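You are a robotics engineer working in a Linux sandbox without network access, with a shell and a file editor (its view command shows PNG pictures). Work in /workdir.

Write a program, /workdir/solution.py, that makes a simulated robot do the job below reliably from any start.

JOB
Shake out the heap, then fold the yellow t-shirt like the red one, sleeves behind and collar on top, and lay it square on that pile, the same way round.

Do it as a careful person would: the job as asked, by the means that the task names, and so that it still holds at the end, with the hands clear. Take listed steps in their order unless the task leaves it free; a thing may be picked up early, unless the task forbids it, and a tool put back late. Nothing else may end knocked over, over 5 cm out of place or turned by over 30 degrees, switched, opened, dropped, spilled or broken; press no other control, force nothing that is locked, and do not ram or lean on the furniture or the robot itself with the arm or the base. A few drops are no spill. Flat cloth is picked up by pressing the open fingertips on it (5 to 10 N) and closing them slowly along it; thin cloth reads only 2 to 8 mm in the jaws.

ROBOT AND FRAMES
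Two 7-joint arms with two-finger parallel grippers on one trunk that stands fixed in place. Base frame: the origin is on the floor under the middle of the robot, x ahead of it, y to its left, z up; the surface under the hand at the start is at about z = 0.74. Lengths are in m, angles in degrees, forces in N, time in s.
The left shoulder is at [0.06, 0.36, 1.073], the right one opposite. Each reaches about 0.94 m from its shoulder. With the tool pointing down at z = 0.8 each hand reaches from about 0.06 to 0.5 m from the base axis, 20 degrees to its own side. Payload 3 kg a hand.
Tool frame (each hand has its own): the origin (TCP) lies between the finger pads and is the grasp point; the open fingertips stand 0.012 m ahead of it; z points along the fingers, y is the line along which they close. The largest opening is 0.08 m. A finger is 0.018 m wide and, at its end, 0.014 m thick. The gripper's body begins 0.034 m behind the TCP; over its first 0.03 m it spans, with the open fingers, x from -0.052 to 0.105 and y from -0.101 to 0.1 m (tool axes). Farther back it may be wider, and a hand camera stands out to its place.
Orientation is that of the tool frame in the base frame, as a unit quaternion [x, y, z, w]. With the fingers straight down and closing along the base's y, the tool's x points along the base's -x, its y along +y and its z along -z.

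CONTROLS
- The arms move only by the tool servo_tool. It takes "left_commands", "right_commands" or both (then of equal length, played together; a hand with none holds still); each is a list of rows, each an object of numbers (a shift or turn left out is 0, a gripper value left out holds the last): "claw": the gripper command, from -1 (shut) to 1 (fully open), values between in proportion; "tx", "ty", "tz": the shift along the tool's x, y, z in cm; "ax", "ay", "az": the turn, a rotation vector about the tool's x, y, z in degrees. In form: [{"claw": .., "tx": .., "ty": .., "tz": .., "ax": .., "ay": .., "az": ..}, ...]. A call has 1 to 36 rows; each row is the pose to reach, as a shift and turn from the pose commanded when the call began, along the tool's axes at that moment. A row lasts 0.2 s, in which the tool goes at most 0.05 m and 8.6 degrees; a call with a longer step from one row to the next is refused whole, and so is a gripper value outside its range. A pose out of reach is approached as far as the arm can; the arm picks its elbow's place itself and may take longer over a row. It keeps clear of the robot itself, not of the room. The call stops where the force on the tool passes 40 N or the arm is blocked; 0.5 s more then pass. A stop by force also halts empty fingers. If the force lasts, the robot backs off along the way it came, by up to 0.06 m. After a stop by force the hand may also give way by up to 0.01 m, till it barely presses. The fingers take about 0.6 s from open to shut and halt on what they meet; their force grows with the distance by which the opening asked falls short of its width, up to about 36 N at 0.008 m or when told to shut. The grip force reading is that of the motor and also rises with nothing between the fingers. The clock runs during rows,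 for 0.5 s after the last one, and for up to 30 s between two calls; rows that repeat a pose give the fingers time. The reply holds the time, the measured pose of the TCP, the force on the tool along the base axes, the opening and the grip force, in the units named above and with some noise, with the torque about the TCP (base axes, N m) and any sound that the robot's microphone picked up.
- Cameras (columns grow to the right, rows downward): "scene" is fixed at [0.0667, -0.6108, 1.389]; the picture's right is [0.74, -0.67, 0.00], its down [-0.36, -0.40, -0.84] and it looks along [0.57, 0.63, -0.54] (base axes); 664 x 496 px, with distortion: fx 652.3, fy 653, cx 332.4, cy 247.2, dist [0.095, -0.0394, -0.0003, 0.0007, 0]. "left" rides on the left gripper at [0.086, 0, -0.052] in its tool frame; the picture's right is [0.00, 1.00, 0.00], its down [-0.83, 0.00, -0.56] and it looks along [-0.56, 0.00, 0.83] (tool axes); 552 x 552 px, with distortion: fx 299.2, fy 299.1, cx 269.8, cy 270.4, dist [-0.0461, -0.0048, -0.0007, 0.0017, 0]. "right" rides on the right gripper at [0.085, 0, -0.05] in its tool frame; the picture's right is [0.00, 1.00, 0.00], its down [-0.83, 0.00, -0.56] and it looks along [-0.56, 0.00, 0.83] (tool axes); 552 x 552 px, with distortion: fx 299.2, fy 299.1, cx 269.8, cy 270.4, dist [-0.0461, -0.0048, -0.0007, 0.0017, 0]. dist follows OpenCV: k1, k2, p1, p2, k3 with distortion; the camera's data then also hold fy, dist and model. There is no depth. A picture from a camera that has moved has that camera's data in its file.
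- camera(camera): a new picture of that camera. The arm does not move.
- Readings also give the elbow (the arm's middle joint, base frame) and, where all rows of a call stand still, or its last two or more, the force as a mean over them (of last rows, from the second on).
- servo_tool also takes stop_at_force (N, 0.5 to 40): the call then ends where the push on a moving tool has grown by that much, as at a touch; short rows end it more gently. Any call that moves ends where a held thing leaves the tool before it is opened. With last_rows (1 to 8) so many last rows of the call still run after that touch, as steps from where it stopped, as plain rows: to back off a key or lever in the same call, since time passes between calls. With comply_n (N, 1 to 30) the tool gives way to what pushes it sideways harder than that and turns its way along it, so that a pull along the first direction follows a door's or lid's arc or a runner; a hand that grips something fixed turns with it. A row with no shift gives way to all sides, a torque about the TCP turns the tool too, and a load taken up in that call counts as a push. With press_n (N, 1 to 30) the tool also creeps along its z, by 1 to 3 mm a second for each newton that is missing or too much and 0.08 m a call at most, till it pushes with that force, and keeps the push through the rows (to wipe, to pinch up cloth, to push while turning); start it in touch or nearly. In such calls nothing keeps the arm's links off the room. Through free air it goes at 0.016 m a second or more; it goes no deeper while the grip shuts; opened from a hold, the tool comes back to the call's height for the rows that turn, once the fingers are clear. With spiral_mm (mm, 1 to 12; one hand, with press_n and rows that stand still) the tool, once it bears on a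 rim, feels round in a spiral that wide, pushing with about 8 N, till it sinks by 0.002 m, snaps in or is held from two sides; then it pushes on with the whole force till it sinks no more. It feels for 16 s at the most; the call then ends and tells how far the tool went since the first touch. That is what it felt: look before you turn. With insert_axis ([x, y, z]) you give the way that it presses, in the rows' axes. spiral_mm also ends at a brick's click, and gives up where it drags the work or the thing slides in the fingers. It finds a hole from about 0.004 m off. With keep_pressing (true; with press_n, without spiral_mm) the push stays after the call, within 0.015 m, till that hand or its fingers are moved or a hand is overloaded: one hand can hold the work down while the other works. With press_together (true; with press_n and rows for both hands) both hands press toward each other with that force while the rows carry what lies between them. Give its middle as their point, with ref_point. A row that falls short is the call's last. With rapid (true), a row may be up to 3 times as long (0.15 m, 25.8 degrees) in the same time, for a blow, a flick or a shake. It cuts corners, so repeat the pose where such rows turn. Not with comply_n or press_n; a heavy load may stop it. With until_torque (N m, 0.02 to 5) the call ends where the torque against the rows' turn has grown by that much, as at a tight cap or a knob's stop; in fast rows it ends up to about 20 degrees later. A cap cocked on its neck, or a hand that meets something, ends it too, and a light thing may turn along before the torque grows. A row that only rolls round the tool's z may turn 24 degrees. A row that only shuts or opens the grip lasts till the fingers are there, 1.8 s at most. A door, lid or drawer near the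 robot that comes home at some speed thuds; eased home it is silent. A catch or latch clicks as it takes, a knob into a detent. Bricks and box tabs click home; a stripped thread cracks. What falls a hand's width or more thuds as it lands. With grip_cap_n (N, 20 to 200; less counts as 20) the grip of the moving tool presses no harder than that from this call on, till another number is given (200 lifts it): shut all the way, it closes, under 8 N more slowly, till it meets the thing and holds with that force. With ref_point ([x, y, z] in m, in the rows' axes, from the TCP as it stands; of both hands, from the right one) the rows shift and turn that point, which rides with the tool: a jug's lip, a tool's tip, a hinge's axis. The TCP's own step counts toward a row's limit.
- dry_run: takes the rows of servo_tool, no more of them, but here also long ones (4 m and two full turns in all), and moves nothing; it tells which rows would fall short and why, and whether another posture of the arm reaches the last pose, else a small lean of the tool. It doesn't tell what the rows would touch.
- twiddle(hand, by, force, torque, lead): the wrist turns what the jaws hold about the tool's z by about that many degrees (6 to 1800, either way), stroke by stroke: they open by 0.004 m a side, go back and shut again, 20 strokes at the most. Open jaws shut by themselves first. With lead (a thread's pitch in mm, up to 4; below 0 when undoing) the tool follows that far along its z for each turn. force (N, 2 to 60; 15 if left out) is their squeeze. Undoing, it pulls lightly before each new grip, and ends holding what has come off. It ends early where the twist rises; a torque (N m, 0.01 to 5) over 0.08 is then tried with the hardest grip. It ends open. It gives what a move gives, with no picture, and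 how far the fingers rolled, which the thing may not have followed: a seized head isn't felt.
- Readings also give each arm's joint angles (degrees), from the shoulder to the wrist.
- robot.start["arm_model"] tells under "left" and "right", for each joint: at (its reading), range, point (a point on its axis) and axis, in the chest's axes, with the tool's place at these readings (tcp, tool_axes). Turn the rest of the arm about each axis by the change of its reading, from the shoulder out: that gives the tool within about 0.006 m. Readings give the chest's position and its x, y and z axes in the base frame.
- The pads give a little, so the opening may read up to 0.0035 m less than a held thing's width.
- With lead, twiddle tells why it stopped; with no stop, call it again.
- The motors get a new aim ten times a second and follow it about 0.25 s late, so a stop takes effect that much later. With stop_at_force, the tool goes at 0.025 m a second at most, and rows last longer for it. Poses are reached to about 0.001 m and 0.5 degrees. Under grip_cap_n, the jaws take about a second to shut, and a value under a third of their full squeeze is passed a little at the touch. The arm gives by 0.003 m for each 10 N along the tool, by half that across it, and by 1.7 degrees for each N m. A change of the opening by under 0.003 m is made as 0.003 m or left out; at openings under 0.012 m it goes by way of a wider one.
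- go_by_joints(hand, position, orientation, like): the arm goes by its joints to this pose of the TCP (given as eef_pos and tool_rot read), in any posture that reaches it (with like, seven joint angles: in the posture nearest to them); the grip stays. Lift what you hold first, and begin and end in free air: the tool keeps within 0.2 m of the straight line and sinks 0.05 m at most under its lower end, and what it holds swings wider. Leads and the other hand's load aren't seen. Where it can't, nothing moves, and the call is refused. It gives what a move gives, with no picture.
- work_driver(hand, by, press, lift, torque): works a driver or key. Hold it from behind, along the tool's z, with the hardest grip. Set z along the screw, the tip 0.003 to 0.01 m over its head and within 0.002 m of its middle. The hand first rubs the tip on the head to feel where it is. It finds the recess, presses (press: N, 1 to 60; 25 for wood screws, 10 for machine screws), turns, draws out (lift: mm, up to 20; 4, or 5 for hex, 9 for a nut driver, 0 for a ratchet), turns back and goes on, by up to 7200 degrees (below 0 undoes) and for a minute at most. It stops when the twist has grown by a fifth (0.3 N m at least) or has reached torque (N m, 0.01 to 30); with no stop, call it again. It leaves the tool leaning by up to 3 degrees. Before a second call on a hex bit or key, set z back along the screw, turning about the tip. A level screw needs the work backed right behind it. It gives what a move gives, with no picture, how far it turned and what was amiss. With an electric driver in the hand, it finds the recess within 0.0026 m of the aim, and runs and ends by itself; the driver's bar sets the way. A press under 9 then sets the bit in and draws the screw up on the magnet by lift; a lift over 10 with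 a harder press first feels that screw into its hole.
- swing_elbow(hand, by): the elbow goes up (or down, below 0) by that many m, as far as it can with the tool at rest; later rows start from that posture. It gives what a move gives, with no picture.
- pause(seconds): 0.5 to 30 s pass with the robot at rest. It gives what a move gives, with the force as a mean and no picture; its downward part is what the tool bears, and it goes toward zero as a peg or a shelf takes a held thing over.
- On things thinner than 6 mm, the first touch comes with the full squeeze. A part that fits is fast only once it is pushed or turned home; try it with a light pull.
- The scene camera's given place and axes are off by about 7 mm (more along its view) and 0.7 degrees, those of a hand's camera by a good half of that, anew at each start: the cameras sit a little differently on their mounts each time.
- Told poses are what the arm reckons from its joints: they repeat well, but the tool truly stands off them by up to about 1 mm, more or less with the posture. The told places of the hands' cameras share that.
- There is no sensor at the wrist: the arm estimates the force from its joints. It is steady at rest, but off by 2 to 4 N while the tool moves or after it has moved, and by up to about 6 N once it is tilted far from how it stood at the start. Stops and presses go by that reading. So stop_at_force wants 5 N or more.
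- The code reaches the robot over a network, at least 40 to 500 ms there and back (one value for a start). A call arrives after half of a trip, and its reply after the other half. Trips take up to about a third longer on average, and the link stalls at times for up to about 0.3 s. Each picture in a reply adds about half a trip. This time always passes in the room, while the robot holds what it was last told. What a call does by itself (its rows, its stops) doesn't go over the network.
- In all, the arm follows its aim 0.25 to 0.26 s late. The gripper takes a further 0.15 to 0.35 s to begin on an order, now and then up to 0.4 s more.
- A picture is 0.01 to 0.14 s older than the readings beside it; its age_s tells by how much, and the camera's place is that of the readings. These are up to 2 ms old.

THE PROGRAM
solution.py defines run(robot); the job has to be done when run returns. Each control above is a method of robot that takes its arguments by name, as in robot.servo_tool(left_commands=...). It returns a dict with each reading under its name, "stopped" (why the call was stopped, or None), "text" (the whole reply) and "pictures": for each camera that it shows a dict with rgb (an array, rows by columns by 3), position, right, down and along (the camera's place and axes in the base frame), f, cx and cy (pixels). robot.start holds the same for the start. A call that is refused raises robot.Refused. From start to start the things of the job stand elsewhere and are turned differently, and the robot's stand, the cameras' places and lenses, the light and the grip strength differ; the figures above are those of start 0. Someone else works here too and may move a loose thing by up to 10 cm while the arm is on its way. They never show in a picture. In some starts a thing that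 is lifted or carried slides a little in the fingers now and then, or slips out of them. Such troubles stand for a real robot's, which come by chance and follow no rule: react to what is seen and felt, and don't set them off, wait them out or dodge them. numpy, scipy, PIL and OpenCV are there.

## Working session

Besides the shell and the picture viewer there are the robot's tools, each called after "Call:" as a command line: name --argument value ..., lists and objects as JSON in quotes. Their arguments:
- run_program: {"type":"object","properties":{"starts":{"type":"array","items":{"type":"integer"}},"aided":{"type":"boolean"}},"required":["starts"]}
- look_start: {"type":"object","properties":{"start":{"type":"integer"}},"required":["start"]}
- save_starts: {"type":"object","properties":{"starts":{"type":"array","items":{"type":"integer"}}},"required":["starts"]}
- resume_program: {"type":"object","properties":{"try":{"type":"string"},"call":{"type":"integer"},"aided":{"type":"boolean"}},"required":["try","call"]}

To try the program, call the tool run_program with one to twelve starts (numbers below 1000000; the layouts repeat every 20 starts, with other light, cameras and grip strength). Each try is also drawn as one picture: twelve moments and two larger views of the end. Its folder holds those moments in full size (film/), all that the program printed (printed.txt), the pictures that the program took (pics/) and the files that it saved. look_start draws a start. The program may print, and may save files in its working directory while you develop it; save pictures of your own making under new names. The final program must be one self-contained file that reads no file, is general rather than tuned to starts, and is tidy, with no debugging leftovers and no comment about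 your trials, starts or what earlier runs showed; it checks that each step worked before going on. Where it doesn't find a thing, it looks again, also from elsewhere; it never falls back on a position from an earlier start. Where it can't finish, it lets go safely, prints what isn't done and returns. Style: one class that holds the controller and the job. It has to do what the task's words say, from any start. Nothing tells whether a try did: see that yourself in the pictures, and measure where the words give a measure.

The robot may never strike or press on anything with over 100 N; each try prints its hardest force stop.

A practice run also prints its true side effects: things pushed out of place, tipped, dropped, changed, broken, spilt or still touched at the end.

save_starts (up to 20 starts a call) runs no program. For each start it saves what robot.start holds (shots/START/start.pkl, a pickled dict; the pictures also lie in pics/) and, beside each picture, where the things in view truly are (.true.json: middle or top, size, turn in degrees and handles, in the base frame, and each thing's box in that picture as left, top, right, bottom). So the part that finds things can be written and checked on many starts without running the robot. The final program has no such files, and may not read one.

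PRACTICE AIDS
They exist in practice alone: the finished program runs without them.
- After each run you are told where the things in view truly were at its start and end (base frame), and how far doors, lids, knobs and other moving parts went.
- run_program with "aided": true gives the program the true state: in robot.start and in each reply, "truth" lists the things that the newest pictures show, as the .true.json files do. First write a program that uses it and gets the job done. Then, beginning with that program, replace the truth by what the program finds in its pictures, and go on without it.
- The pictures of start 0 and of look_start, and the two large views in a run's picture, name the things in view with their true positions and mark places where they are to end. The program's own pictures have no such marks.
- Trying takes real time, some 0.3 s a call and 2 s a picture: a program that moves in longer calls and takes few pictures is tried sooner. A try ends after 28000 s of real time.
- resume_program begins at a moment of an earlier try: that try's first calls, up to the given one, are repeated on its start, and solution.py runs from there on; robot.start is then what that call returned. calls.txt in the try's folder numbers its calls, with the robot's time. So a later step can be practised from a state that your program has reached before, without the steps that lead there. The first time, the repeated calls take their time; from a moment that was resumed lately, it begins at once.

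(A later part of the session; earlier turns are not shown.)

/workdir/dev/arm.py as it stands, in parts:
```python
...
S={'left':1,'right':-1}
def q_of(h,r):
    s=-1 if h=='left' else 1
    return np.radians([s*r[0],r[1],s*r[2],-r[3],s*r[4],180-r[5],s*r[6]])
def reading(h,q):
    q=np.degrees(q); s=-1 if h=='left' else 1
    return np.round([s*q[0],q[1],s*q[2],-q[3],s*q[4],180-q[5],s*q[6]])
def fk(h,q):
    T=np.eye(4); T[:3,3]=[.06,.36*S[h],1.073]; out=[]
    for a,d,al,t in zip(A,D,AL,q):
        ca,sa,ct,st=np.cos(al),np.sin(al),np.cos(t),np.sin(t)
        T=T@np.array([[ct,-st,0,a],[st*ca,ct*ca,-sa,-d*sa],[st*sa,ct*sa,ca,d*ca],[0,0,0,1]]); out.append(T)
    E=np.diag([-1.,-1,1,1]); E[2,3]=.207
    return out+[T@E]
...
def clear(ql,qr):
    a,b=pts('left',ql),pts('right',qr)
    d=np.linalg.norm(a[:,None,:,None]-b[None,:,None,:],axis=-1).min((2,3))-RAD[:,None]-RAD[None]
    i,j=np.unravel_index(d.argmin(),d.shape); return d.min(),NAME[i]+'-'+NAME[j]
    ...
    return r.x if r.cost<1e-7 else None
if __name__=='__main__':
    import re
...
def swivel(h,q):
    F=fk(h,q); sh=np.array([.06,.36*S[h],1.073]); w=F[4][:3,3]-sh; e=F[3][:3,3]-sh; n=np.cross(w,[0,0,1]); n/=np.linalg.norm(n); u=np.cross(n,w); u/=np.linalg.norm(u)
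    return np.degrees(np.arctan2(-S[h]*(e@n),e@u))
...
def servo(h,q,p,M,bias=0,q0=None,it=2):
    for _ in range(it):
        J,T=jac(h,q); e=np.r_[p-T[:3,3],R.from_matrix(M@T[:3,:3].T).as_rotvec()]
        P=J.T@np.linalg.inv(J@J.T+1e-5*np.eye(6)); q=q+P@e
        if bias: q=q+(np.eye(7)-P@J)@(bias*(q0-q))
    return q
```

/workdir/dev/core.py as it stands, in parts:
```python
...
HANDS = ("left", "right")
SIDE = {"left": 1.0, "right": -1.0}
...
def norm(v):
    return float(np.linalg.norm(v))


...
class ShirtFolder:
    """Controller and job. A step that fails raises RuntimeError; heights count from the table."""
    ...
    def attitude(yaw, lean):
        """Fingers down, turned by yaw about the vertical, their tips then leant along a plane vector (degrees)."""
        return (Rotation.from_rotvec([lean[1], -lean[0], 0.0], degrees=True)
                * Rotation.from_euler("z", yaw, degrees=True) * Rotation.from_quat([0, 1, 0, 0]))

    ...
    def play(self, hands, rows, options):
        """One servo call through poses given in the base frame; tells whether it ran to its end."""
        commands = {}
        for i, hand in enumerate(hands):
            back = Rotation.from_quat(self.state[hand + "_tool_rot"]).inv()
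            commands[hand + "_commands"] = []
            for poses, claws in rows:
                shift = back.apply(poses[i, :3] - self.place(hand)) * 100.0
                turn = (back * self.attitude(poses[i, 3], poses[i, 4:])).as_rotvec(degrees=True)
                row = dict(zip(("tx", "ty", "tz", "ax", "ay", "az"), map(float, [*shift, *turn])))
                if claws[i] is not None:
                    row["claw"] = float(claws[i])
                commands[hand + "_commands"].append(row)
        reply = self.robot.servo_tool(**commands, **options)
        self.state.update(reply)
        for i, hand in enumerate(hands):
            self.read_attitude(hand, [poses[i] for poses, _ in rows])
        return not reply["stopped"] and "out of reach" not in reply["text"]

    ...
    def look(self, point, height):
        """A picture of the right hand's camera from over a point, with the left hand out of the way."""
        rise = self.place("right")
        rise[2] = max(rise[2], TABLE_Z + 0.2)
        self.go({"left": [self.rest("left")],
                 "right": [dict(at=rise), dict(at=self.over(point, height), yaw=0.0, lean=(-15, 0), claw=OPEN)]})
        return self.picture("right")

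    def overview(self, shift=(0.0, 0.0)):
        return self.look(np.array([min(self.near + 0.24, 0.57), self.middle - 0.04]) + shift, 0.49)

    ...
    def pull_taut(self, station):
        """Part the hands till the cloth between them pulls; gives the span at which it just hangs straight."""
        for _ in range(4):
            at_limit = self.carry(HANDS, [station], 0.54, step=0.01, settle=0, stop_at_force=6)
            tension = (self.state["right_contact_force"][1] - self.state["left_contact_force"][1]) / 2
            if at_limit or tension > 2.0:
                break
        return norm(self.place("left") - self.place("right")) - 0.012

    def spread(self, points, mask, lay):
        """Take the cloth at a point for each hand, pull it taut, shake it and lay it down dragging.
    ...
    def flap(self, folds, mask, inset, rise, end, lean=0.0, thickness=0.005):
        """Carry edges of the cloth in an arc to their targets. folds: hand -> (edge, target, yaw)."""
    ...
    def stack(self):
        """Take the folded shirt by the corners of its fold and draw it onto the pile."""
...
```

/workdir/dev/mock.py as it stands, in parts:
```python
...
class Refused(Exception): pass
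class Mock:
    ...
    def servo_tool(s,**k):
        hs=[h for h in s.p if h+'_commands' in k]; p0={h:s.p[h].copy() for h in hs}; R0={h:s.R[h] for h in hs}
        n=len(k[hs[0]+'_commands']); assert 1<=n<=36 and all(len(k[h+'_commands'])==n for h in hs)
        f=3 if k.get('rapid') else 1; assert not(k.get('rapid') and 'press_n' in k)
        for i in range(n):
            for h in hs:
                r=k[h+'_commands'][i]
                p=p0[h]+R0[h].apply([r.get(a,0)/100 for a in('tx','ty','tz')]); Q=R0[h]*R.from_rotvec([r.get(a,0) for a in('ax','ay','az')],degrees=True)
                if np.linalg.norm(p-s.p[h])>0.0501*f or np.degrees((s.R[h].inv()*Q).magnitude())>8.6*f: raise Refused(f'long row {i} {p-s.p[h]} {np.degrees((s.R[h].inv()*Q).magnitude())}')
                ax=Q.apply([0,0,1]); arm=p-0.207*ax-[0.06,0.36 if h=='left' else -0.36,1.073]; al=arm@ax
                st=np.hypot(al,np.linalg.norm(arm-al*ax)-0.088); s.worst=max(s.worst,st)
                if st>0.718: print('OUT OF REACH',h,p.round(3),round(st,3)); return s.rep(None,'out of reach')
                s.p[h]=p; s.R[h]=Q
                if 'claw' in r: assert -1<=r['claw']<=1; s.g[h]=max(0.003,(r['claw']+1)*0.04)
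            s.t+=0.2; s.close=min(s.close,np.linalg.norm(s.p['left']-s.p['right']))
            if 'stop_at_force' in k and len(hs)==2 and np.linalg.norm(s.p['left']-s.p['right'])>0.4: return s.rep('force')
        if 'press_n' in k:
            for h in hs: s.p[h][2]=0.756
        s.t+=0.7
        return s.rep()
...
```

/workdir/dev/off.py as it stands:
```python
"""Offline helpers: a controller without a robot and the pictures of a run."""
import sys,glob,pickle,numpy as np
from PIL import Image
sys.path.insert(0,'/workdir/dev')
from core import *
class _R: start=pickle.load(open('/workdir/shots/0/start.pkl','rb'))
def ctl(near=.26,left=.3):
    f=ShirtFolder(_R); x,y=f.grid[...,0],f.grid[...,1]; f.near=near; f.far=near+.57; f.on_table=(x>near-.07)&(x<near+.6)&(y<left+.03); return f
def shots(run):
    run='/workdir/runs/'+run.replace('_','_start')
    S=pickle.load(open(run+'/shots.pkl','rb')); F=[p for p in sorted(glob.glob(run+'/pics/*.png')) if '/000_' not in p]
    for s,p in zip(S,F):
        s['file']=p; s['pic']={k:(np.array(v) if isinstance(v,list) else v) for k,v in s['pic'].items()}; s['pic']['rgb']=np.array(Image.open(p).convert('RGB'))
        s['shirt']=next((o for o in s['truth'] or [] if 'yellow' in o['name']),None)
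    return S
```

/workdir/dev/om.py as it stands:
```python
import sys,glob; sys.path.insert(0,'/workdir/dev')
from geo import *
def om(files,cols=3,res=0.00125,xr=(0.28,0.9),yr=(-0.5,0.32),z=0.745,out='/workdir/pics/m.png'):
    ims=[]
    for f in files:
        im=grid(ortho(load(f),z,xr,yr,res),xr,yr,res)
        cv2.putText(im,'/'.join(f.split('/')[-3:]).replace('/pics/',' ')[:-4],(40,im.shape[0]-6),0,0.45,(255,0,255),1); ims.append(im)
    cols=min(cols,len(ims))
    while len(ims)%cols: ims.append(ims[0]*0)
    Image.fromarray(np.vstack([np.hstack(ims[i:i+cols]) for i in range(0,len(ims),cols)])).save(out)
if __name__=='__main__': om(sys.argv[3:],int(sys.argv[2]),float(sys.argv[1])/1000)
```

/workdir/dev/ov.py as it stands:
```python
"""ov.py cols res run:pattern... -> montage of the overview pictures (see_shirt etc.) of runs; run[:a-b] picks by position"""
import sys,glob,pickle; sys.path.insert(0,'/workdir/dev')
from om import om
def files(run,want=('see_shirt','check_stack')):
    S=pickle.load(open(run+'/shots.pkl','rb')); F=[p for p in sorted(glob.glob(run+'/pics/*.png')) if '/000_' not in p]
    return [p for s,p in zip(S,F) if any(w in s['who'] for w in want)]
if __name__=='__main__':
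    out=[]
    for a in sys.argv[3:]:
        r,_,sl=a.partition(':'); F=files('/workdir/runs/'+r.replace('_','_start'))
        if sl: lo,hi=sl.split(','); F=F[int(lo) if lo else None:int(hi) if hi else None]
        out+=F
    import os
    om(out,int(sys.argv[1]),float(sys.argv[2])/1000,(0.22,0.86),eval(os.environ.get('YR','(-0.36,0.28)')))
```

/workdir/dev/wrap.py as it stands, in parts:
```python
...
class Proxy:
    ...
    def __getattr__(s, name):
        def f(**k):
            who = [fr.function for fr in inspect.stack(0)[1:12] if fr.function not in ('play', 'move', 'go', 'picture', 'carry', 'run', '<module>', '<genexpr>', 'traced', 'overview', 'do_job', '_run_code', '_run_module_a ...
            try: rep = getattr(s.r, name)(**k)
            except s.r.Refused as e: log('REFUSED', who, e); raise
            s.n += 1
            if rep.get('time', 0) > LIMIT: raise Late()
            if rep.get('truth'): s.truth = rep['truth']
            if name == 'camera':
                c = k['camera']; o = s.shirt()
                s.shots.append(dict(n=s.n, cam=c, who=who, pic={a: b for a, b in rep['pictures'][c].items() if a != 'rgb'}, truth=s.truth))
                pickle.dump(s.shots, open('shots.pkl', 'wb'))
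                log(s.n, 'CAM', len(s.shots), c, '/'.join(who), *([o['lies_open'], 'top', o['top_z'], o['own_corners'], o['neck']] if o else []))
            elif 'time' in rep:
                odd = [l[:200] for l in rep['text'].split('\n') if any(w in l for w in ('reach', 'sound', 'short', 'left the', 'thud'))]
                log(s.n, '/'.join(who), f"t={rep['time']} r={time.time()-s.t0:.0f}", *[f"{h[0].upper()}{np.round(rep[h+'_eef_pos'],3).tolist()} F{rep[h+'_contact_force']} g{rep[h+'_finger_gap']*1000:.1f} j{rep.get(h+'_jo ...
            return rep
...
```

View /workdir/pics/m.png

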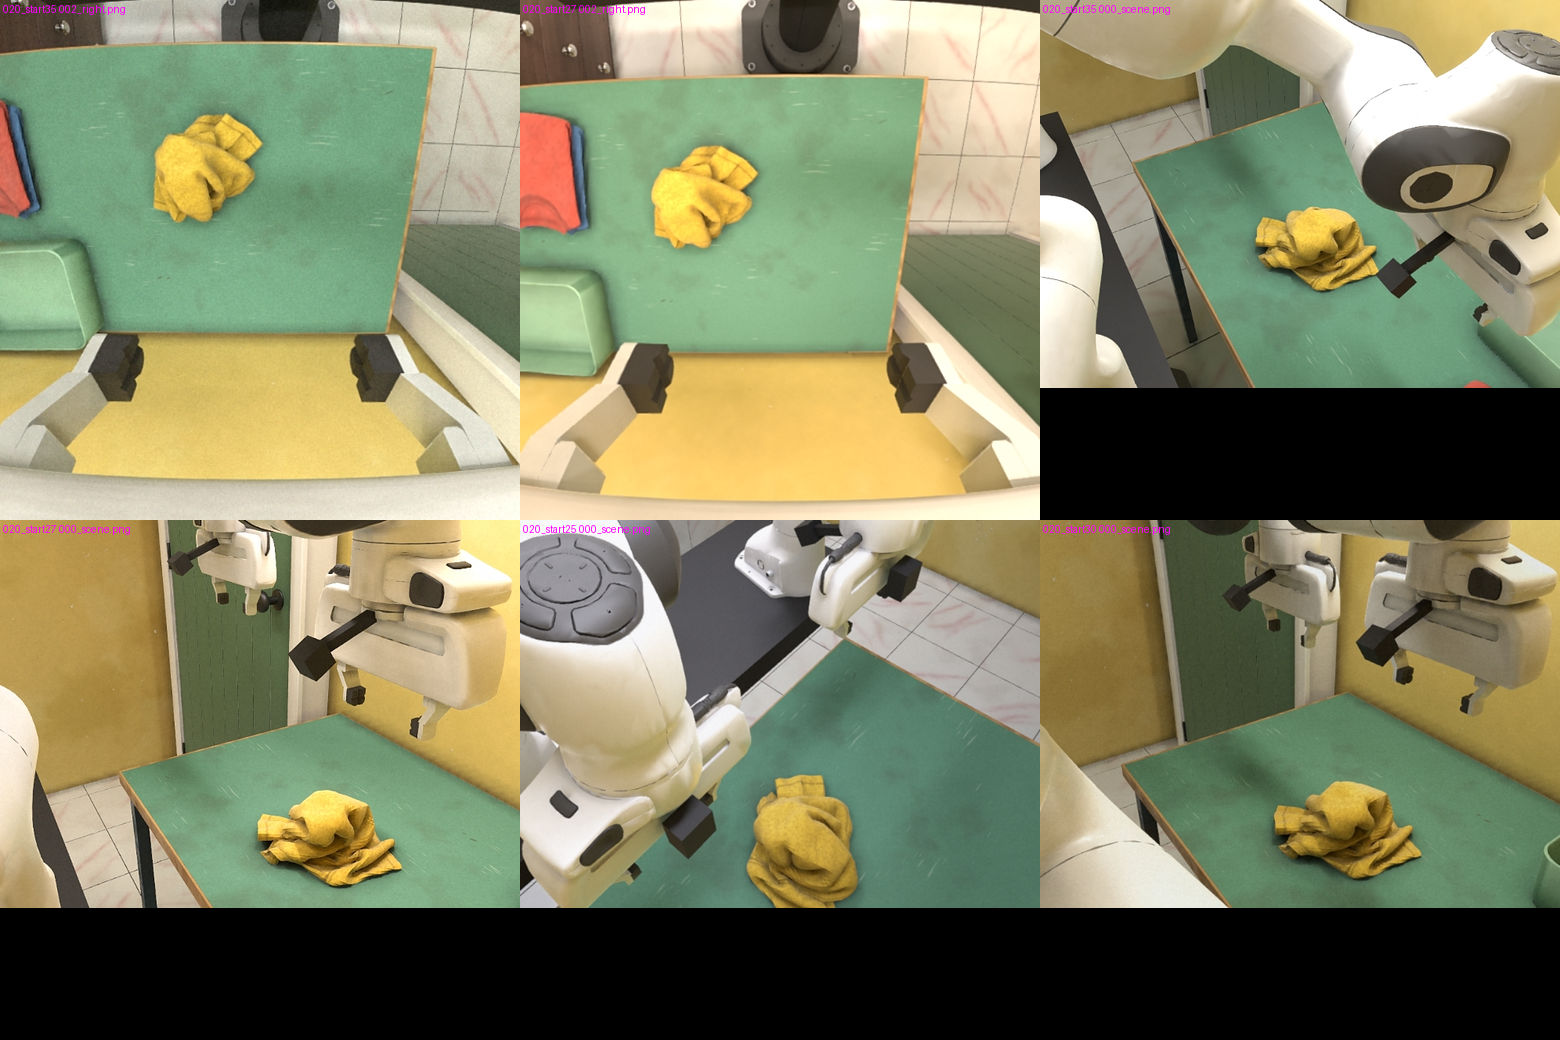

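```bash
cd /workdir; head -5 runs/020_start28/calls.txt | cut -c1-200; ls runs/020_start28; grep -v CAM runs/020_start25/log.txt | sed -n 28,62p | cut -c1-300; grep -v CAM runs/020_start27/log.txt | grep -A12 'neckline' | head -30| cut -c1-200
```

```text
1 2.8 s servo_tool
2 3.1 s camera
3 5.4 s servo_tool
4 5.7 s camera
5 7.8 s servo_tool
calls.txt
film
film.png
log.txt
pics
printed.txt
shots.pkl
solution.py
23 look/see_shirt/lay_flat t=49.8 r=438 L[0.402,0.44,1.101] F[0.6,0.0,0.4] g80.0 R[0.5,-0.04,1.23] F[-0.5,-0.9,0.1] g80.0 
  = flat_shirt  None
  = find_hem  [{at=[0.59,-0.174] sharp=0.615},{at=[0.574,0.136] sharp=0.648}]
25 pinch/spread/lay_flat t=52.6 r=444 L[0.564,0.119,0.77] F[0.9,-0.6,1.4] g40.0 R[0.573,-0.163,0.77] F[-1.1,-0.5,2.2] g40.0 
  = agreement [left,yellow] 0.944
27 pinch/spread/lay_flat t=56.7 r=475 L[0.564,0.119,0.754] F[-1.7,-0.1,8.1] g3.4 R[0.573,-0.162,0.755] F[-1.3,0.5,7.5] g2.2 
28 spread/lay_flat t=59.1 r=499 L[0.459,0.137,1.167] F[0.0,-0.2,0.2] g3.4 R[0.461,-0.138,1.167] F[-1.9,-0.2,0.5] g2.2 
29 pull_taut/spread/lay_flat t=61.3 r=516 L[0.459,0.163,1.168] F[0.0,-4.6,0.7] g3.4 R[0.461,-0.163,1.168] F[-0.9,3.8,-0.3] g1.9 STOP stopped in row 4 (left hand): the force on the tool changed by as much as was asked; the commanded pose now lies on the row's line
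  = pull_taut  0.314
30 spread/lay_flat t=63.0 r=531 L[0.462,0.158,1.189] F[0.8,-2.9,-0.2] g3.4 R[0.461,-0.158,1.19] F[-0.7,2.9,-1.2] g1.9 
31 spread/lay_flat t=67.0 r=566 L[0.673,0.159,0.764] F[0.1,-3.2,1.5] g3.4 R[0.673,-0.158,0.763] F[-0.6,2.3,1.7] g1.9 
32 let_go/spread/lay_flat t=69.4 r=581 L[0.704,0.159,0.884] F[0.1,-1.4,0.5] g40.3 R[0.704,-0.158,0.883] F[-0.8,-0.9,1.4] g40.0 
  = spread [outward] [[0.673,0.159],[0.673,-0.158]]
33 look/see_shirt/lay_flat t=72.3 r=586 L[0.4,0.44,1.1] F[-0.4,-0.9,0.0] g80.0 R[0.499,-0.04,1.23] F[0.2,0.6,1.3] g80.0 
  = flat_shirt  {neck=[0.27,0.025] axis=[0.996,-0.091] length=0.423}
35 look/lay_flat t=74.4 r=589 L[0.4,0.44,1.1] F[-0.5,-1.0,0.7] g80.0 R[0.319,0.021,1.001] F[-0.9,-1.8,0.1] g80.0 
  = neckline  0.048
  = find_hem  None
37 pinch/spread/lay_flat t=77.3 r=595 L[0.687,0.129,0.768] F[-1.0,-0.8,0.5] g40.0 R[0.667,-0.152,0.77] F[0.4,0.3,0.3] g40.0 
  = agreement [left,yellow] 0.911
39 pinch/spread/lay_flat t=81.4 r=627 L[0.688,0.129,0.755] F[1.2,-2.0,6.3] g3.4 R[0.667,-0.151,0.755] F[-3.9,-0.9,8.6] g3.7 
40 spread/lay_flat t=84.5 r=660 L[0.461,0.136,1.167] F[0.7,-1.3,-0.3] g3.4 R[0.458,-0.136,1.166] F[-2.7,-0.2,-0.5] g3.7 
41 pull_taut/spread/lay_flat t=86.5 r=674 L[0.46,0.156,1.167] F[1.9,-4.9,0.8] g3.4 R[0.458,-0.155,1.168] F[-0.8,4.7,0.6] g3.7 STOP stopped in row 3 (right hand): the force on the tool changed by as much as was asked; the commanded pose now lies on the row's lin
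  = pull_taut  0.299
42 spread/lay_flat t=88.2 r=692 L[0.46,0.15,1.19] F[0.8,-1.8,-2.1] g3.4 R[0.46,-0.151,1.189] F[0.0,1.4,0.3] g3.7 
43 spread/lay_flat t=91.9 r=724 L[0.362,-0.156,1.164] F[1.5,-1.3,0.9] g3.4 R[0.642,-0.236,1.165] F[-3.3,-0.3,0.5] g3.7  left hand out of reach, approached as far as the arm can: row 8 (row 8: the arm would meet the other arm; short by 0.033 m and 6.0 degrees)
44 put_down/spread/lay_flat t=95.4 r=756 L[0.373,-0.156,1.164] F[1.7,-0.2,0.4] g3.4 R[0.643,-0.224,1.164] F[-2.8,-1.5,0.1] g3.7  left hand out of reach, approached as far as the arm can: row 1 (row 1: the arm would meet the other arm; short by 0.022 m and 0.0 degrees)
45 let_go/put_down/spread t=98.5 r=785 L[0.373,-0.156,1.285] F[0.5,-0.2,0.7] g34.4 R[0.643,-0.225,1.284] F[-0.3,-0.1,0.3] g33.5 
  = spread [sideways] None
46 look/see_shirt/lay_flat t=102.3 r=790 L[0.401,0.441,1.102] F[0.9,-0.6,0.4] g80.0 R[0.499,-0.039,1.23] F[-1.8,-0.4,1.8] g80.0 
  = flat_shirt  None
  = find_hem  None
48 pinch/spread/lay_flat t=105.9 r=804 L[0.363,-0.138,0.773] F[-0.5,0.5,0.5] g40.0 R[0.673,-0.217,0.769] F[-1.9,0.7,1.0] g40.0 
  = agreement [left,yellow] 0.838
50 pinch/spread/lay_flat t=111.0 r=899 L[0.364,-0.14,0.755] F[-1.4,0.3,9.9] g4.0 R[0.674,-0.217,0.758] F[-2.1,-2.5,8.9] g7.1 
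  = neckline  0.081
  = find_hem  None
38 pinch/spread/lay_flat t=83.9 r=687 L[0.755,0.051,0.771] F[-1.8,1.0,-1.8] g39.6 R[0.743,-0.229,0.769] F[-0.8,1.7,-1.0] g40.1 
  = agreement [left,yellow] 0.897
40 pinch/spread/lay_flat t=87.9 r=718 L[0.756,0.05,0.754] F[-4.6,0.5,7.7] g3.1 R[0.743,-0.228,0.754] F[-0.7,-2.4,9.1] g7.9 
41 spread/lay_flat t=91.1 r=748 L[0.516,0.066,1.164] F[-1.7,-0.6,-2.3] g2.9 R[0.515,-0.206,1.165] F[0.1,0.2,-1.5] g3.6 
42 pull_taut/spread/lay_flat t=93.3 r=763 L[0.515,0.092,1.166] F[-1.3,-4.3,-2.2] g2.9 R[0.515,-0.231,1.166] F[-0.2,4.2,-0.1] g3.6 STOP stopped in row 4 (right hand): the force on the tool changed by a
  = pull_taut  0.312
43 spread/lay_flat t=95.0 r=778 L[0.517,0.086,1.188] F[0.1,-1.1,-5.1] g2.9 R[0.517,-0.226,1.191] F[0.4,1.9,-1.2] g3.6 
44 spread/lay_flat t=98.9 r=814 L[0.401,0.003,0.764] F[-0.8,0.6,-1.2] g2.9 R[0.711,-0.0,0.762] F[-2.8,-0.8,-1.1] g3.4 
45 let_go/spread/lay_flat t=102.0 r=832 L[0.4,0.032,0.883] F[-1.2,-0.2,-2.8] g40.1 R[0.712,0.029,0.883] F[0.6,0.0,0.8] g40.3 
  = spread [sideways] [[0.401,0.003],[0.711,-0.0]]
46 look/see_shirt/lay_flat t=105.8 r=838 L[0.399,0.44,1.1] F[-0.3,-1.7,-2.1] g79.9 R[0.557,-0.111,1.23] F[0.6,0.2,1.0] g79.9 
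--
  = neckline  0.016
  = lay_flat  {neck=[0.336,-0.069] axis=[1.0,-0.023] length=0.440}
60 look/see_shirt/fold_sides t=137.7 r=1337 L[0.399,0.439,1.101] F[-0.9,0.9,-1.8] g79.9 R[0.555,-0.108,1.23] F[0.2,0.9,0.8] g79.7 
62 pinch/flap/fold_sides t=140.7 r=1344 L[0.745,0.07,0.766] F[-1.6,0.9,-0.2] g34.6 R[0.4,-0.44,1.1] F[0.3,-0.9,-0.8] g79.7 
  = agreement [left,yellow] 0.918
64 pinch/flap/fold_sides t=144.8 r=1416 L[0.747,0.055,0.754] F[-1.9,4.3,7.5] g2.4 
65 flap/fold_sides t=146.9 r=1471 L[0.744,-0.011,0.762] F[-1.9,2.4,0.1] g2.4 
66 let_go/flap/fold_sides t=149.2 r=1533 L[0.743,-0.05,0.882] F[0.8,-0.6,-2.7] g30.5 
67 pinch/flap/fold_sides t=152.3 r=1547 L[0.4,0.44,1.101] F[-0.6,0.0,-3.5] g79.9 R[0.74,-0.224,0.771] F[-0.1,-0.6,0.7] g35.0 
  = agreement [right,yellow] 0.934
69 pinch/flap/fold_sides t=156.4 r=1602 R[0.742,-0.209,0.754] F[0.7,-5.3,8.8] g2.4 
70 flap/fold_sides t=158.6 r=1647 R[0.74,-0.147,0.764] F[0.1,-1.9,0.9] g2.4 
71 let_go/flap/fold_sides t=161.0 r=1684 R[0.74,-0.107,0.884] F[-0.4,-0.2,-0.6] g30.5 
```

```bash
cd /workdir; python3 dev/ov.py 5 2 020_27:0,6 020_25:0,7 020_30:1,5 020_35:3,6
```

```text
(no output)
```

View /workdir/pics/m.png

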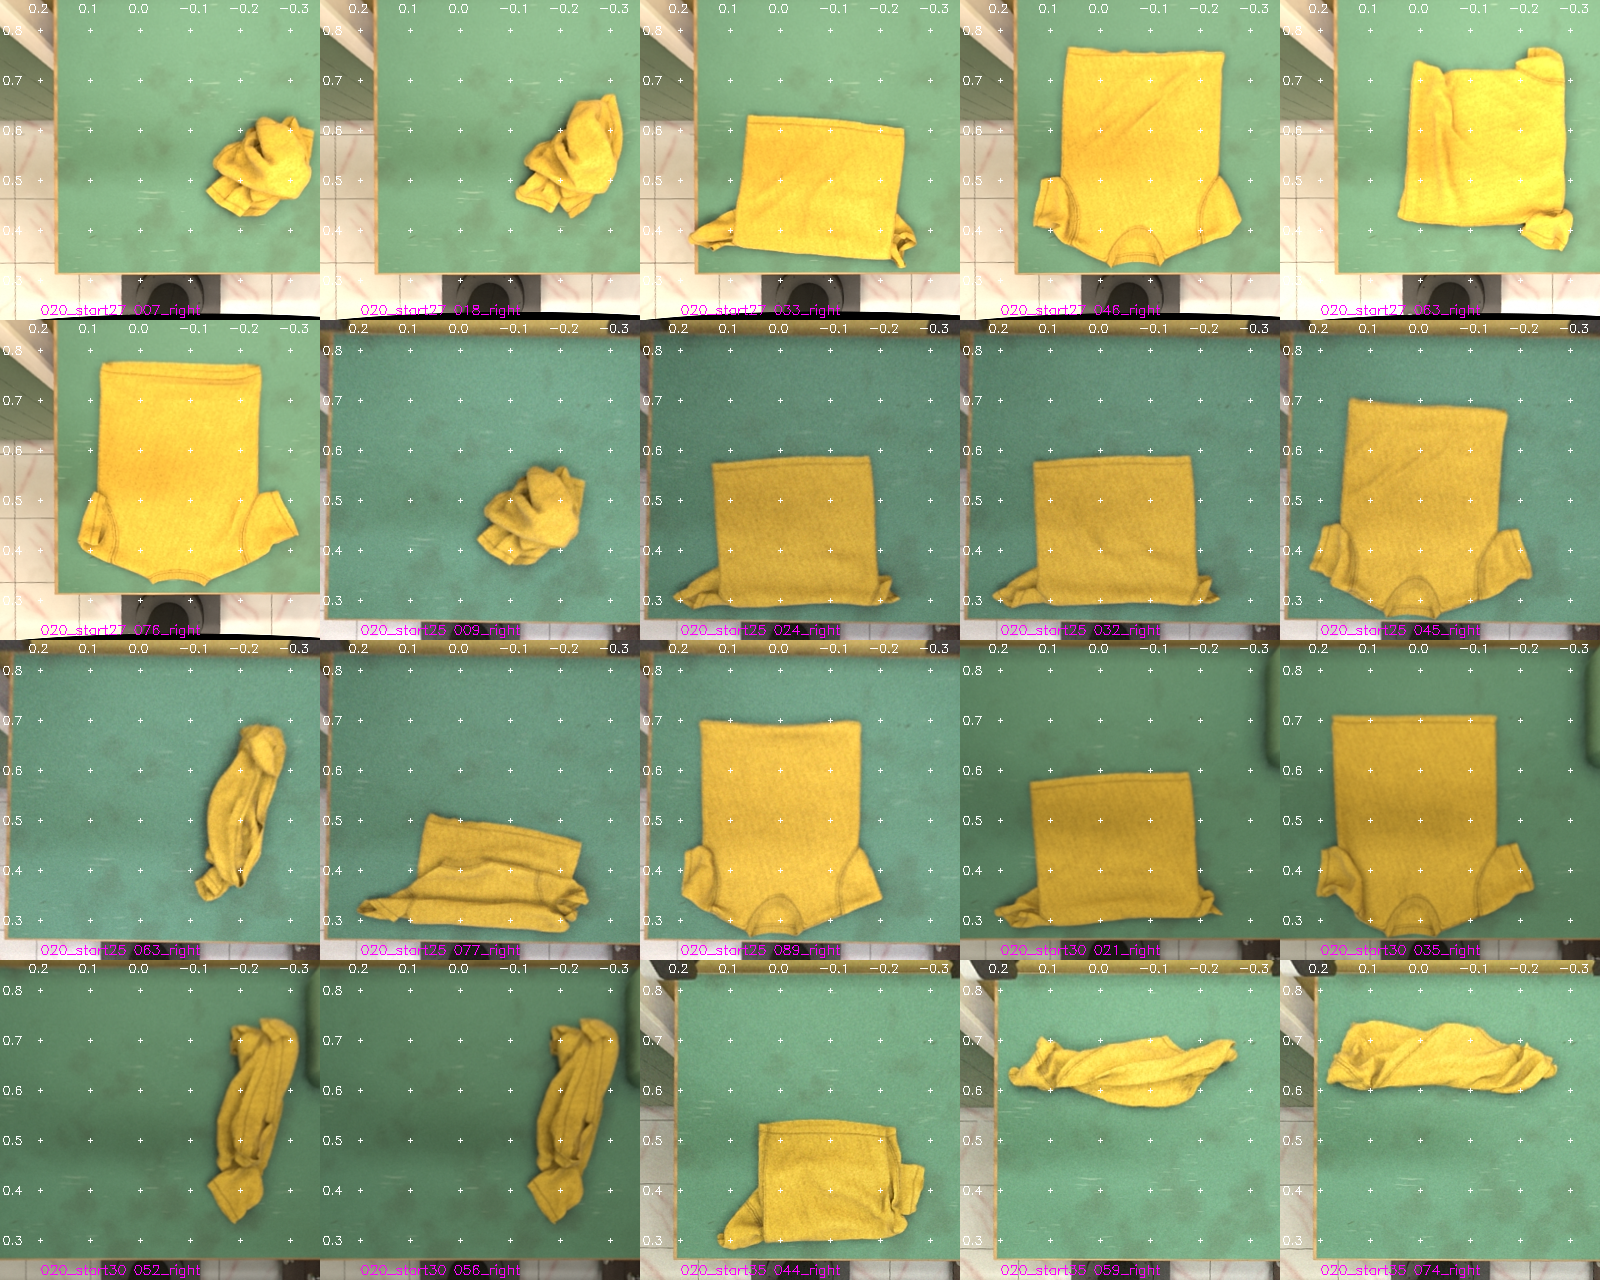

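```bash
cd /workdir
cat > dev/kin.py <<'E'
"""Mock with arm postures: prints the least arm-arm clearance, joint margin and wall/door margin of each call."""
import sys,inspect,numpy as np
sys.path.insert(0,'/workdir/dev')
from mock import Mock,Refused
import arm
from scipy.spatial.transform import Rotation as R
LO=np.array([-164,-99,-164,6,-164,-33,-209.]); HI=np.array([164,99,164,174,164,179,119.])
FOOT=np.array([(-.052,.06,-.05),(-.052,-.06,-.05),(.035,.102,-.05),(.035,-.102,-.05),(-.035,.102,-.05),(-.035,-.102,-.05),(.11,.02,-.06),(.11,-.02,-.06)])
class Kin(Mock):
    def __init__(s,start=0,far=9,left=9,show=0.06):
        super().__init__(start); s.q={h:arm.q_of(h,s.start[h+'_joint angles']) for h in s.p}; s.far=far; s.left=left; s.show=show; s.least=9; s.taut=0.46
        for h in s.p: s.q[h]=arm.servo(h,s.q[h],s.p[h],s.R[h].as_matrix(),it=5)
    def rep(s,*a):
        d=super().rep(*a)
        for h in s.p: d[h+'_joint angles']=arm.reading(h,s.q[h]).tolist(); d[h+'_elbow']=arm.fk(h,s.q[h])[3][:3,3].tolist()
        return d
    def report(s,worst,lim,wall,speed):
        who='/'.join([fr.function for fr in inspect.stack(0)[2:12] if fr.function not in('f','play','move','go','carry','traced','<genexpr>','overview','do_job','<module>')][:3])
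        s.least=min(s.least,worst[0])
        if worst[0]<s.show or lim[0]<4 or wall<0.005 or speed>45:
            print(f'{who:32s} clear {worst[0]:.3f} {worst[1]:11s} at {worst[2]} lim {lim[0]:.0f} {lim[1]} wall {wall:.3f} dq {speed:.0f} sw',*[round(arm.swivel(h,s.q[h])) for h in s.p])
    def servo_tool(s,**k):
        hs=[h for h in s.p if h+'_commands' in k]; p0={h:s.p[h].copy() for h in hs}; R0={h:s.R[h] for h in hs}
        n=len(k[hs[0]+'_commands']); assert 1<=n<=36 and all(len(k[h+'_commands'])==n for h in hs)
        f=3 if k.get('rapid') else 1; assert not(k.get('rapid') and 'press_n' in k)
        worst=(9,'',''); lim=(999,''); wall=9; stop=None; speed=0
        for i in range(n):
            for h in hs:
                r=k[h+'_commands'][i]
                p=p0[h]+R0[h].apply([r.get(a,0)/100 for a in('tx','ty','tz')]); Q=R0[h]*R.from_rotvec([r.get(a,0) for a in('ax','ay','az')],degrees=True)
                if 'press_n' in k: p[2]=0.756
                turn=(s.R[h].inv()*Q).as_rotvec()
                if np.linalg.norm(p-s.p[h])>0.0501*f or np.degrees(np.linalg.norm(turn))>8.6*f: raise Refused(f'long row {i} {p-s.p[h]} {np.degrees(np.linalg.norm(turn))}')
                ax=Q.apply([0,0,1]); a=p-0.207*ax-[0.06,0.36*arm.S[h],1.073]; al=a@ax; st=np.hypot(al,np.linalg.norm(a-al*ax)-0.088)
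                if st>0.718: print('OUT OF REACH',h,p.round(3),round(st,3)); return s.rep(None,'out of reach')
                q0=s.q[h]; m=1+int(np.linalg.norm(p-s.p[h])/.025)
                for t in np.arange(1,m+1)/m: s.q[h]=arm.servo(h,s.q[h],s.p[h]+(p-s.p[h])*t,(s.R[h]*R.from_rotvec(turn*t)).as_matrix())
                speed=max(speed,np.degrees(np.abs(s.q[h]-q0).max())); s.p[h]=p; s.R[h]=Q
                if 'claw' in r: assert -1<=r['claw']<=1; s.g[h]=max(0.003,(r['claw']+1)*0.04)
                j=arm.reading(h,s.q[h]); lo,hi=LO.copy(),HI.copy()
                if h=='right': lo[6],hi[6]=RIGHT7
                g=np.minimum(j-lo,hi-j); lim=min(lim,(g.min(),f'{h[0]}{g.argmin()+1}={j[g.argmin()]:.0f}'))
                P=p+Q.apply(FOOT); wall=min(wall,(s.far-0.11*(P[:,1]>s.left+0.03)-P[:,0]).min())
            worst=min(worst,(*arm.clear(s.q['left'],s.q['right']),f"{s.p['left'].round(2).tolist()}{s.p['right'].round(2).tolist()}".replace(' ','')))
            s.t+=0.2
            if 'stop_at_force' in k and len(hs)==2 and np.linalg.norm(s.p['left']-s.p['right'])>s.taut: stop='force'; break
        s.t+=0.7; s.report(worst,lim,wall,speed)
        return s.rep(stop)
    def go_by_joints(s,hand,position,orientation,like):
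        q=arm.q_of(hand,like); Q=R.from_quat(orientation); T=arm.fk(hand,q)[7]; Q0=R.from_matrix(T[:3,:3])
        for t in np.linspace(.1,1,10): q=arm.servo(hand,q,T[:3,3]+(np.array(position)-T[:3,3])*t,(Q0*R.from_rotvec((Q0.inv()*Q).as_rotvec()*t)).as_matrix())
        s.q[hand]=q; s.p[hand]=np.array(position,float); s.R[hand]=Q; s.t+=2; return s.rep()
RIGHT7=(-209,119)
E
cat > /tmp/k1.py <<'E'
import sys; sys.path.insert(0,'/workdir/dev')
from kin import *
from core import *
def mk(near,left):
    m=Kin(0,near+.575,left); f=ShirtFolder(m); f.near,f.far,f.left,f.middle=near,near+.575,left,min(left-.235,0); f.agreement=lambda *a:1
    m.camera=lambda camera:dict(pictures={camera:None})
    f.look((.52,-.1),.49); f.look((near+.16,left-.78),.36); f.overview(); return m,f
A=np.array
print('--28'); m,f=mk(.27,.218); f.spread(dict(left=A([.433,-.1]),right=A([.549,-.237])),None,'inward')
for name,near,left in(('25',.26,.26),('27',.316,.166)):
    print('--',name); m,f=mk(near,left); y=f.middle
    f.spread(dict(left=A([near+.16,y-.06]),right=A([near+.27,y-.21])),None,'inward'); m.taut=.32
    for x,lay in((.31,'outward'),(.42,'sideways')):
        print(lay); f.overview(); f.spread(dict(left=A([near+x,y+.14]),right=A([near+x,y-.14])),None,lay)
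    f.overview(); print('swap'); x=min(near+.24,.56); f.spread(dict(left=A([x+.14,0]),right=A([x-.14,0])),None,'outward')
    f.overview(); 
    for h in HANDS: f.flap({h:(A([near+.41,y+SIDE[h]*.158]),A([near+.41,y+SIDE[h]*.03]),0.)},None,.03,.85,.012)
    f.overview(); print('cross')
    f.flap({h:(A([near+.025,y+SIDE[h]*.072]),A([near+.46,y+SIDE[h]*.074]),-SIDE[h]*90.) for h in HANDS},None,.036,.6,.018,lean=11.)
E
python3 /tmp/k1.py
```

```text
--28
pinch/spread                     clear -0.005 l7-bulge    at [0.43,-0.1,0.82][0.55,-0.24,0.82] lim 18 l4=156 wall 0.163 dq 27 sw 2 4
pinch/spread                     clear 0.000 l7-bulge    at [0.43,-0.1,0.76][0.55,-0.24,0.76] lim 40 r4=134 wall 0.195 dq 2 sw 2 4
spread                           clear -0.013 l7-bulge    at [0.43,-0.1,0.86][0.55,-0.24,0.86] lim 36 r4=138 wall 0.196 dq 10 sw 0 -8
spread                           clear 0.344 l6-bulge    at [0.7,0.24,1.17][0.7,-0.27,1.17] lim 4 l4=170 wall -0.067 dq 17 sw 0 1
-- 25
pinch/spread                     clear 0.016 l7-bulge    at [0.42,-0.06,0.82][0.53,-0.21,0.82] lim 17 l4=157 wall 0.172 dq 26 sw 1 5
pinch/spread                     clear 0.022 l7-bulge    at [0.42,-0.06,0.76][0.53,-0.21,0.76] lim 38 r4=136 wall 0.202 dq 2 sw 1 4
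spread                           clear 0.007 l7-bulge    at [0.42,-0.06,0.86][0.53,-0.21,0.86] lim 35 r4=139 wall 0.203 dq 9 sw 1 -8
outward
let_go/spread                    clear 0.257 l6-bulge    at [0.71,0.19,0.88][0.71,-0.19,0.88] lim 47 r2=52 wall -0.000 dq 5 sw -11 24
sideways
spread                           clear 0.006 l7-fore2    at [0.31,-0.24,1.16][0.69,-0.24,1.16] lim 28 l4=146 wall 0.037 dq 15 sw 1 28
swap
pinch/spread                     clear 0.027 fore1-l7    at [0.64,0.0,0.82][0.36,0.0,0.82] lim 25 r4=149 wall 0.035 dq 26 sw -18 9
pinch/spread                     clear 0.035 fore1-l7    at [0.64,-0.0,0.76][0.36,0.0,0.76] lim 35 r4=139 wall 0.085 dq 2 sw -18 9
spread                           clear 0.019 fore1-l7    at [0.64,-0.0,0.86][0.36,0.0,0.86] lim 25 r4=149 wall 0.086 dq 30 sw 19 -6
let_go/spread                    clear 0.218 l6-bulge    at [0.7,0.19,0.77][0.71,-0.19,0.77] lim 47 l2=52 wall -0.000 dq 5 sw -25 9
cross
pinch/flap                       clear 0.026 l7-bulge    at [0.3,0.07,0.77][0.3,-0.07,0.77] lim -38 l1=202 wall 0.242 dq 77 sw 8 4
pinch/flap                       clear 0.015 l7-bulge    at [0.3,0.07,0.76][0.3,-0.07,0.76] lim -41 l1=205 wall 0.414 dq 9 sw 8 4
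flap                             clear 0.047 l7-bulge    at [0.33,0.07,0.78][0.33,-0.07,0.78] lim -29 l1=193 wall 0.049 dq 18 sw 22 -11
let_go/flap                      clear 0.072 l7-bulge    at [0.68,0.07,0.78][0.68,-0.07,0.78] lim -15 l1=179 wall 0.009 dq 6 sw 22 -12
-- 27
pinch/spread                     clear -0.003 l7-bulge    at [0.48,-0.13,0.82][0.59,-0.28,0.82] lim 21 l4=153 wall 0.172 dq 26 sw 1 5
pinch/spread                     clear 0.001 l7-bulge    at [0.48,-0.13,0.76][0.59,-0.28,0.76] lim 46 r4=128 wall 0.202 dq 2 sw 1 5
spread                           clear -0.010 l7-bulge    at [0.48,-0.13,0.86][0.58,-0.28,0.86] lim 42 r4=132 wall 0.203 dq 9 sw 0 -6
spread                           clear 0.341 l7-bulge    at [0.57,0.19,1.18][0.57,-0.32,1.18] lim 7 r4=167 wall -0.067 dq 21 sw -1 0
outward
let_go/spread                    clear 0.259 l6-bulge    at [0.76,0.12,0.88][0.76,-0.26,0.88] lim 39 r2=60 wall 0.000 dq 5 sw -5 30
sideways
look                             clear 0.312 l7-bulge    at [0.69,0.18,0.93][0.76,-0.26,0.9] lim 25 l4=149 wall -0.003 dq 26 sw 17 12
spread                           clear 0.020 l7-fore2    at [0.37,-0.24,1.16][0.74,-0.24,1.16] lim 23 r2=76 wall 0.037 dq 22 sw 1 43
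swap
pinch/spread                     clear 0.024 fore1-l7    at [0.7,0.0,0.82][0.42,0.0,0.82] lim 28 l4=146 wall 0.035 dq 28 sw -14 16
pinch/spread                     clear 0.031 fore1-l7    at [0.7,-0.0,0.76][0.42,0.0,0.76] lim 40 l2=59 wall 0.085 dq 2 sw -14 16
spread                           clear 0.017 fore1-l7    at [0.69,-0.0,0.86][0.42,-0.0,0.86] lim 30 r4=144 wall 0.086 dq 37 sw 3 -10
let_go/spread                    clear 0.232 l6-bulge    at [0.76,0.12,0.88][0.76,-0.26,0.88] lim 38 l2=61 wall 0.000 dq 5 sw -22 19
look                             clear 0.291 l6-bulge    at [0.69,0.18,0.93][0.76,-0.26,0.9] lim 26 l4=148 wall -0.003 dq 26 sw 36 7
cross
pinch/flap                       clear -0.002 l6-bulge    at [0.36,0.0,0.77][0.36,-0.14,0.77] lim 6 r4=168 wall 0.287 dq 44 sw -17 7
pinch/flap                       clear -0.005 l6-bulge    at [0.37,0.0,0.76][0.37,-0.14,0.76] lim 22 r4=152 wall 0.414 dq 7 sw -18 8
flap                             clear 0.002 l6-bulge    at [0.39,0.0,0.78][0.39,-0.14,0.78] lim 19 r4=155 wall 0.049 dq 13 sw -36 -6
let_go/flap                      clear 0.036 l6-bulge    at [0.74,0.0,0.78][0.74,-0.14,0.78] lim 22 l2=77 wall 0.009 dq 11 sw -38 -8
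```

```bash
cd /workdir; cat > /tmp/k2.py <<'E'
import sys; sys.path.insert(0,'/workdir/dev')
from kin import *
from core import *
import kin
from multiprocessing import Pool
A=np.array
def ikA(h,p,yaw,sw):
    # branch with positive joint 2: start far, swing out, come back
    q=arm.ik(h,[.62,p[1]*.8,.9],yaw,(0,0),0); M=arm.att(yaw,(0,0))
    def swing(q,p,goal):
        for _ in range(60):
            J,_T=arm.jac(h,q); n=np.linalg.svd(J)[2][-1]; d=(arm.swivel(h,q+1e-3*n)-arm.swivel(h,q))/1e-3; e=goal-arm.swivel(h,q)
            if abs(e)<.3: break
            q=arm.servo(h,q+n*np.clip(e/d,-.1,.1),p,M)
        return q
    p0=A([.62,p[1]*.8,.9])
    for t in np.linspace(0,1,12): x=p0+(A(p)-p0)*t; q=swing(arm.servo(h,q,x,M,it=4),x,sw)
    return q
def trial(a):
    rest,sl,sr=a; res={}
    ShirtFolder.rest=staticmethod(lambda h:dict(at=[rest[0],SIDE[h]*rest[1],rest[2]],yaw=-SIDE[h]*rest[3],lean=(0,0),claw=1))
    Q={h:ikA(h,ShirtFolder.rest(h)['at'],-SIDE[h]*rest[3],sw) for h,sw in(('left',sl),('right',sr))}
    for near,left in((.26,.3),(.31,.166),(.36,.26)):
        m=Kin(0,9,left,-9); f=ShirtFolder(m); f.near,f.far,f.left,f.middle=near,near+.575,left,min(left-.235,0); f.agreement=lambda *a:1; y=f.middle
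        st={}
        def rep(w,l,wall,sp): r=res.setdefault(st['n'],[9,999]); r[0]=min(r[0],w[0]); r[1]=min(r[1],l[0])
        m.report=rep
        def reset(n):
            st['n']=n
            for h in HANDS:
                r=f.rest(h); f.state.update(m.go_by_joints(h,r['at'],f.attitude(r['yaw'],(0,0)).as_quat(),arm.reading(h,Q[h]))); f.yaw[h]=r['yaw']; f.lean[h]=np.zeros(2)
        reset('heap7'); m.taut=.46; f.spread(dict(left=A([near+.16,y-.08]),right=A([near+.275,y-.22])),None,'inward'); m.taut=.31
        reset('side'); f.spread(dict(left=A([near+.42,y+.14]),right=A([near+.42,y-.14])),None,'sideways')
        reset('swap'); x=min(near+.24,.56); f.spread(dict(left=A([x+.14,0]),right=A([x-.14,0])),None,'outward')
        for lean in (0,6,11):
            reset(f'x{lean}'); f.flap({h:(A([near+.025,y+SIDE[h]*.072]),A([near+.46,y+SIDE[h]*.074]),-SIDE[h]*90.) for h in HANDS},None,.036,.6,.018,lean=lean)
    return f'{rest} {sl} {sr} '+' '.join(f'{k} {v[0]*1000:3.0f}/{v[1]:3.0f}' for k,v in res.items())+f"  {arm.reading('left',Q['left']).astype(int).tolist()} {arm.reading('right',Q['right']).astype(int).tolist()}".replace(', ',',')
if __name__=='__main__':
    J=[(r,sl,sr) for r in((.42,.33,1.05,45),) for sl in(15,35,55) for sr in(15,35,55)]
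    for l in Pool(2).map(trial,J): print(l)
E
time OMP_NUM_THREADS=1 python3 /tmp/k2.py
```

```text
(0.42, 0.33, 1.05, 45) 15 15 heap7 -42/-16 side -84/-24 swap  29/-29 x0   1/-14 x6 -25/-18 x11 -30/-15  [-152,35,158,153,-14,61,-28] [-152,35,158,153,-14,61,-28]
(0.42, 0.33, 1.05, 45) 15 35 heap7  36/-16 side -99/-24 swap  29/-12 x0 -16/-14 x6 -32/-18 x11  80/-15  [-152,35,158,153,-14,61,-28] [-128,44,136,151,-32,67,-14]
(0.42, 0.33, 1.05, 45) 15 55 heap7  59/-16 side  47/-24 swap  14/-12 x0  48/-14 x6  76/-18 x11  86/-15  [-152,35,158,153,-14,61,-28] [-112,58,125,150,-45,78,-2]
(0.42, 0.33, 1.05, 45) 35 15 heap7 -42/ -1 side -84/ -2 swap 125/-29 x0 -15/-14 x6 -40/-18 x11  10/ -4  [-128,44,136,151,-32,67,-14] [-152,35,158,153,-14,61,-28]
(0.42, 0.33, 1.05, 45) 35 35 heap7  36/  3 side -99/  6 swap  81/ -5 x0 -44/  6 x6 -47/  6 x11 100/  5  [-128,44,136,151,-32,67,-14] [-128,44,136,151,-32,67,-14]
(0.42, 0.33, 1.05, 45) 35 55 heap7  59/  3 side  47/  6 swap 125/  3 x0  45/  6 x6  74/  6 x11 100/  5  [-128,44,136,151,-32,67,-14] [-112,58,125,150,-45,78,-2]
(0.42, 0.33, 1.05, 45) 55 15 heap7 -42/ -1 side -84/ -2 swap 132/-29 x0  23/-14 x6 -13/-18 x11  10/ -4  [-112,58,125,150,-45,78,-2] [-152,35,158,153,-14,61,-28]
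(0.42, 0.33, 1.05, 45) 55 35 heap7  36/  5 side -99/ 16 swap 132/ -5 x0  -9/  6 x6   5/  6 x11 100/  5  [-112,58,125,150,-45,78,-2] [-128,44,136,151,-32,67,-14]
(0.42, 0.33, 1.05, 45) 55 55 heap7  59/  8 side  47/ 10 swap 132/  8 x0  48/ 12 x6  76/  9 x11 100/  9  [-112,58,125,150,-45,78,-2] [-112,58,125,150,-45,78,-2]
real	0m22.117s
user	0m36.295s
sys	0m2.956s
```

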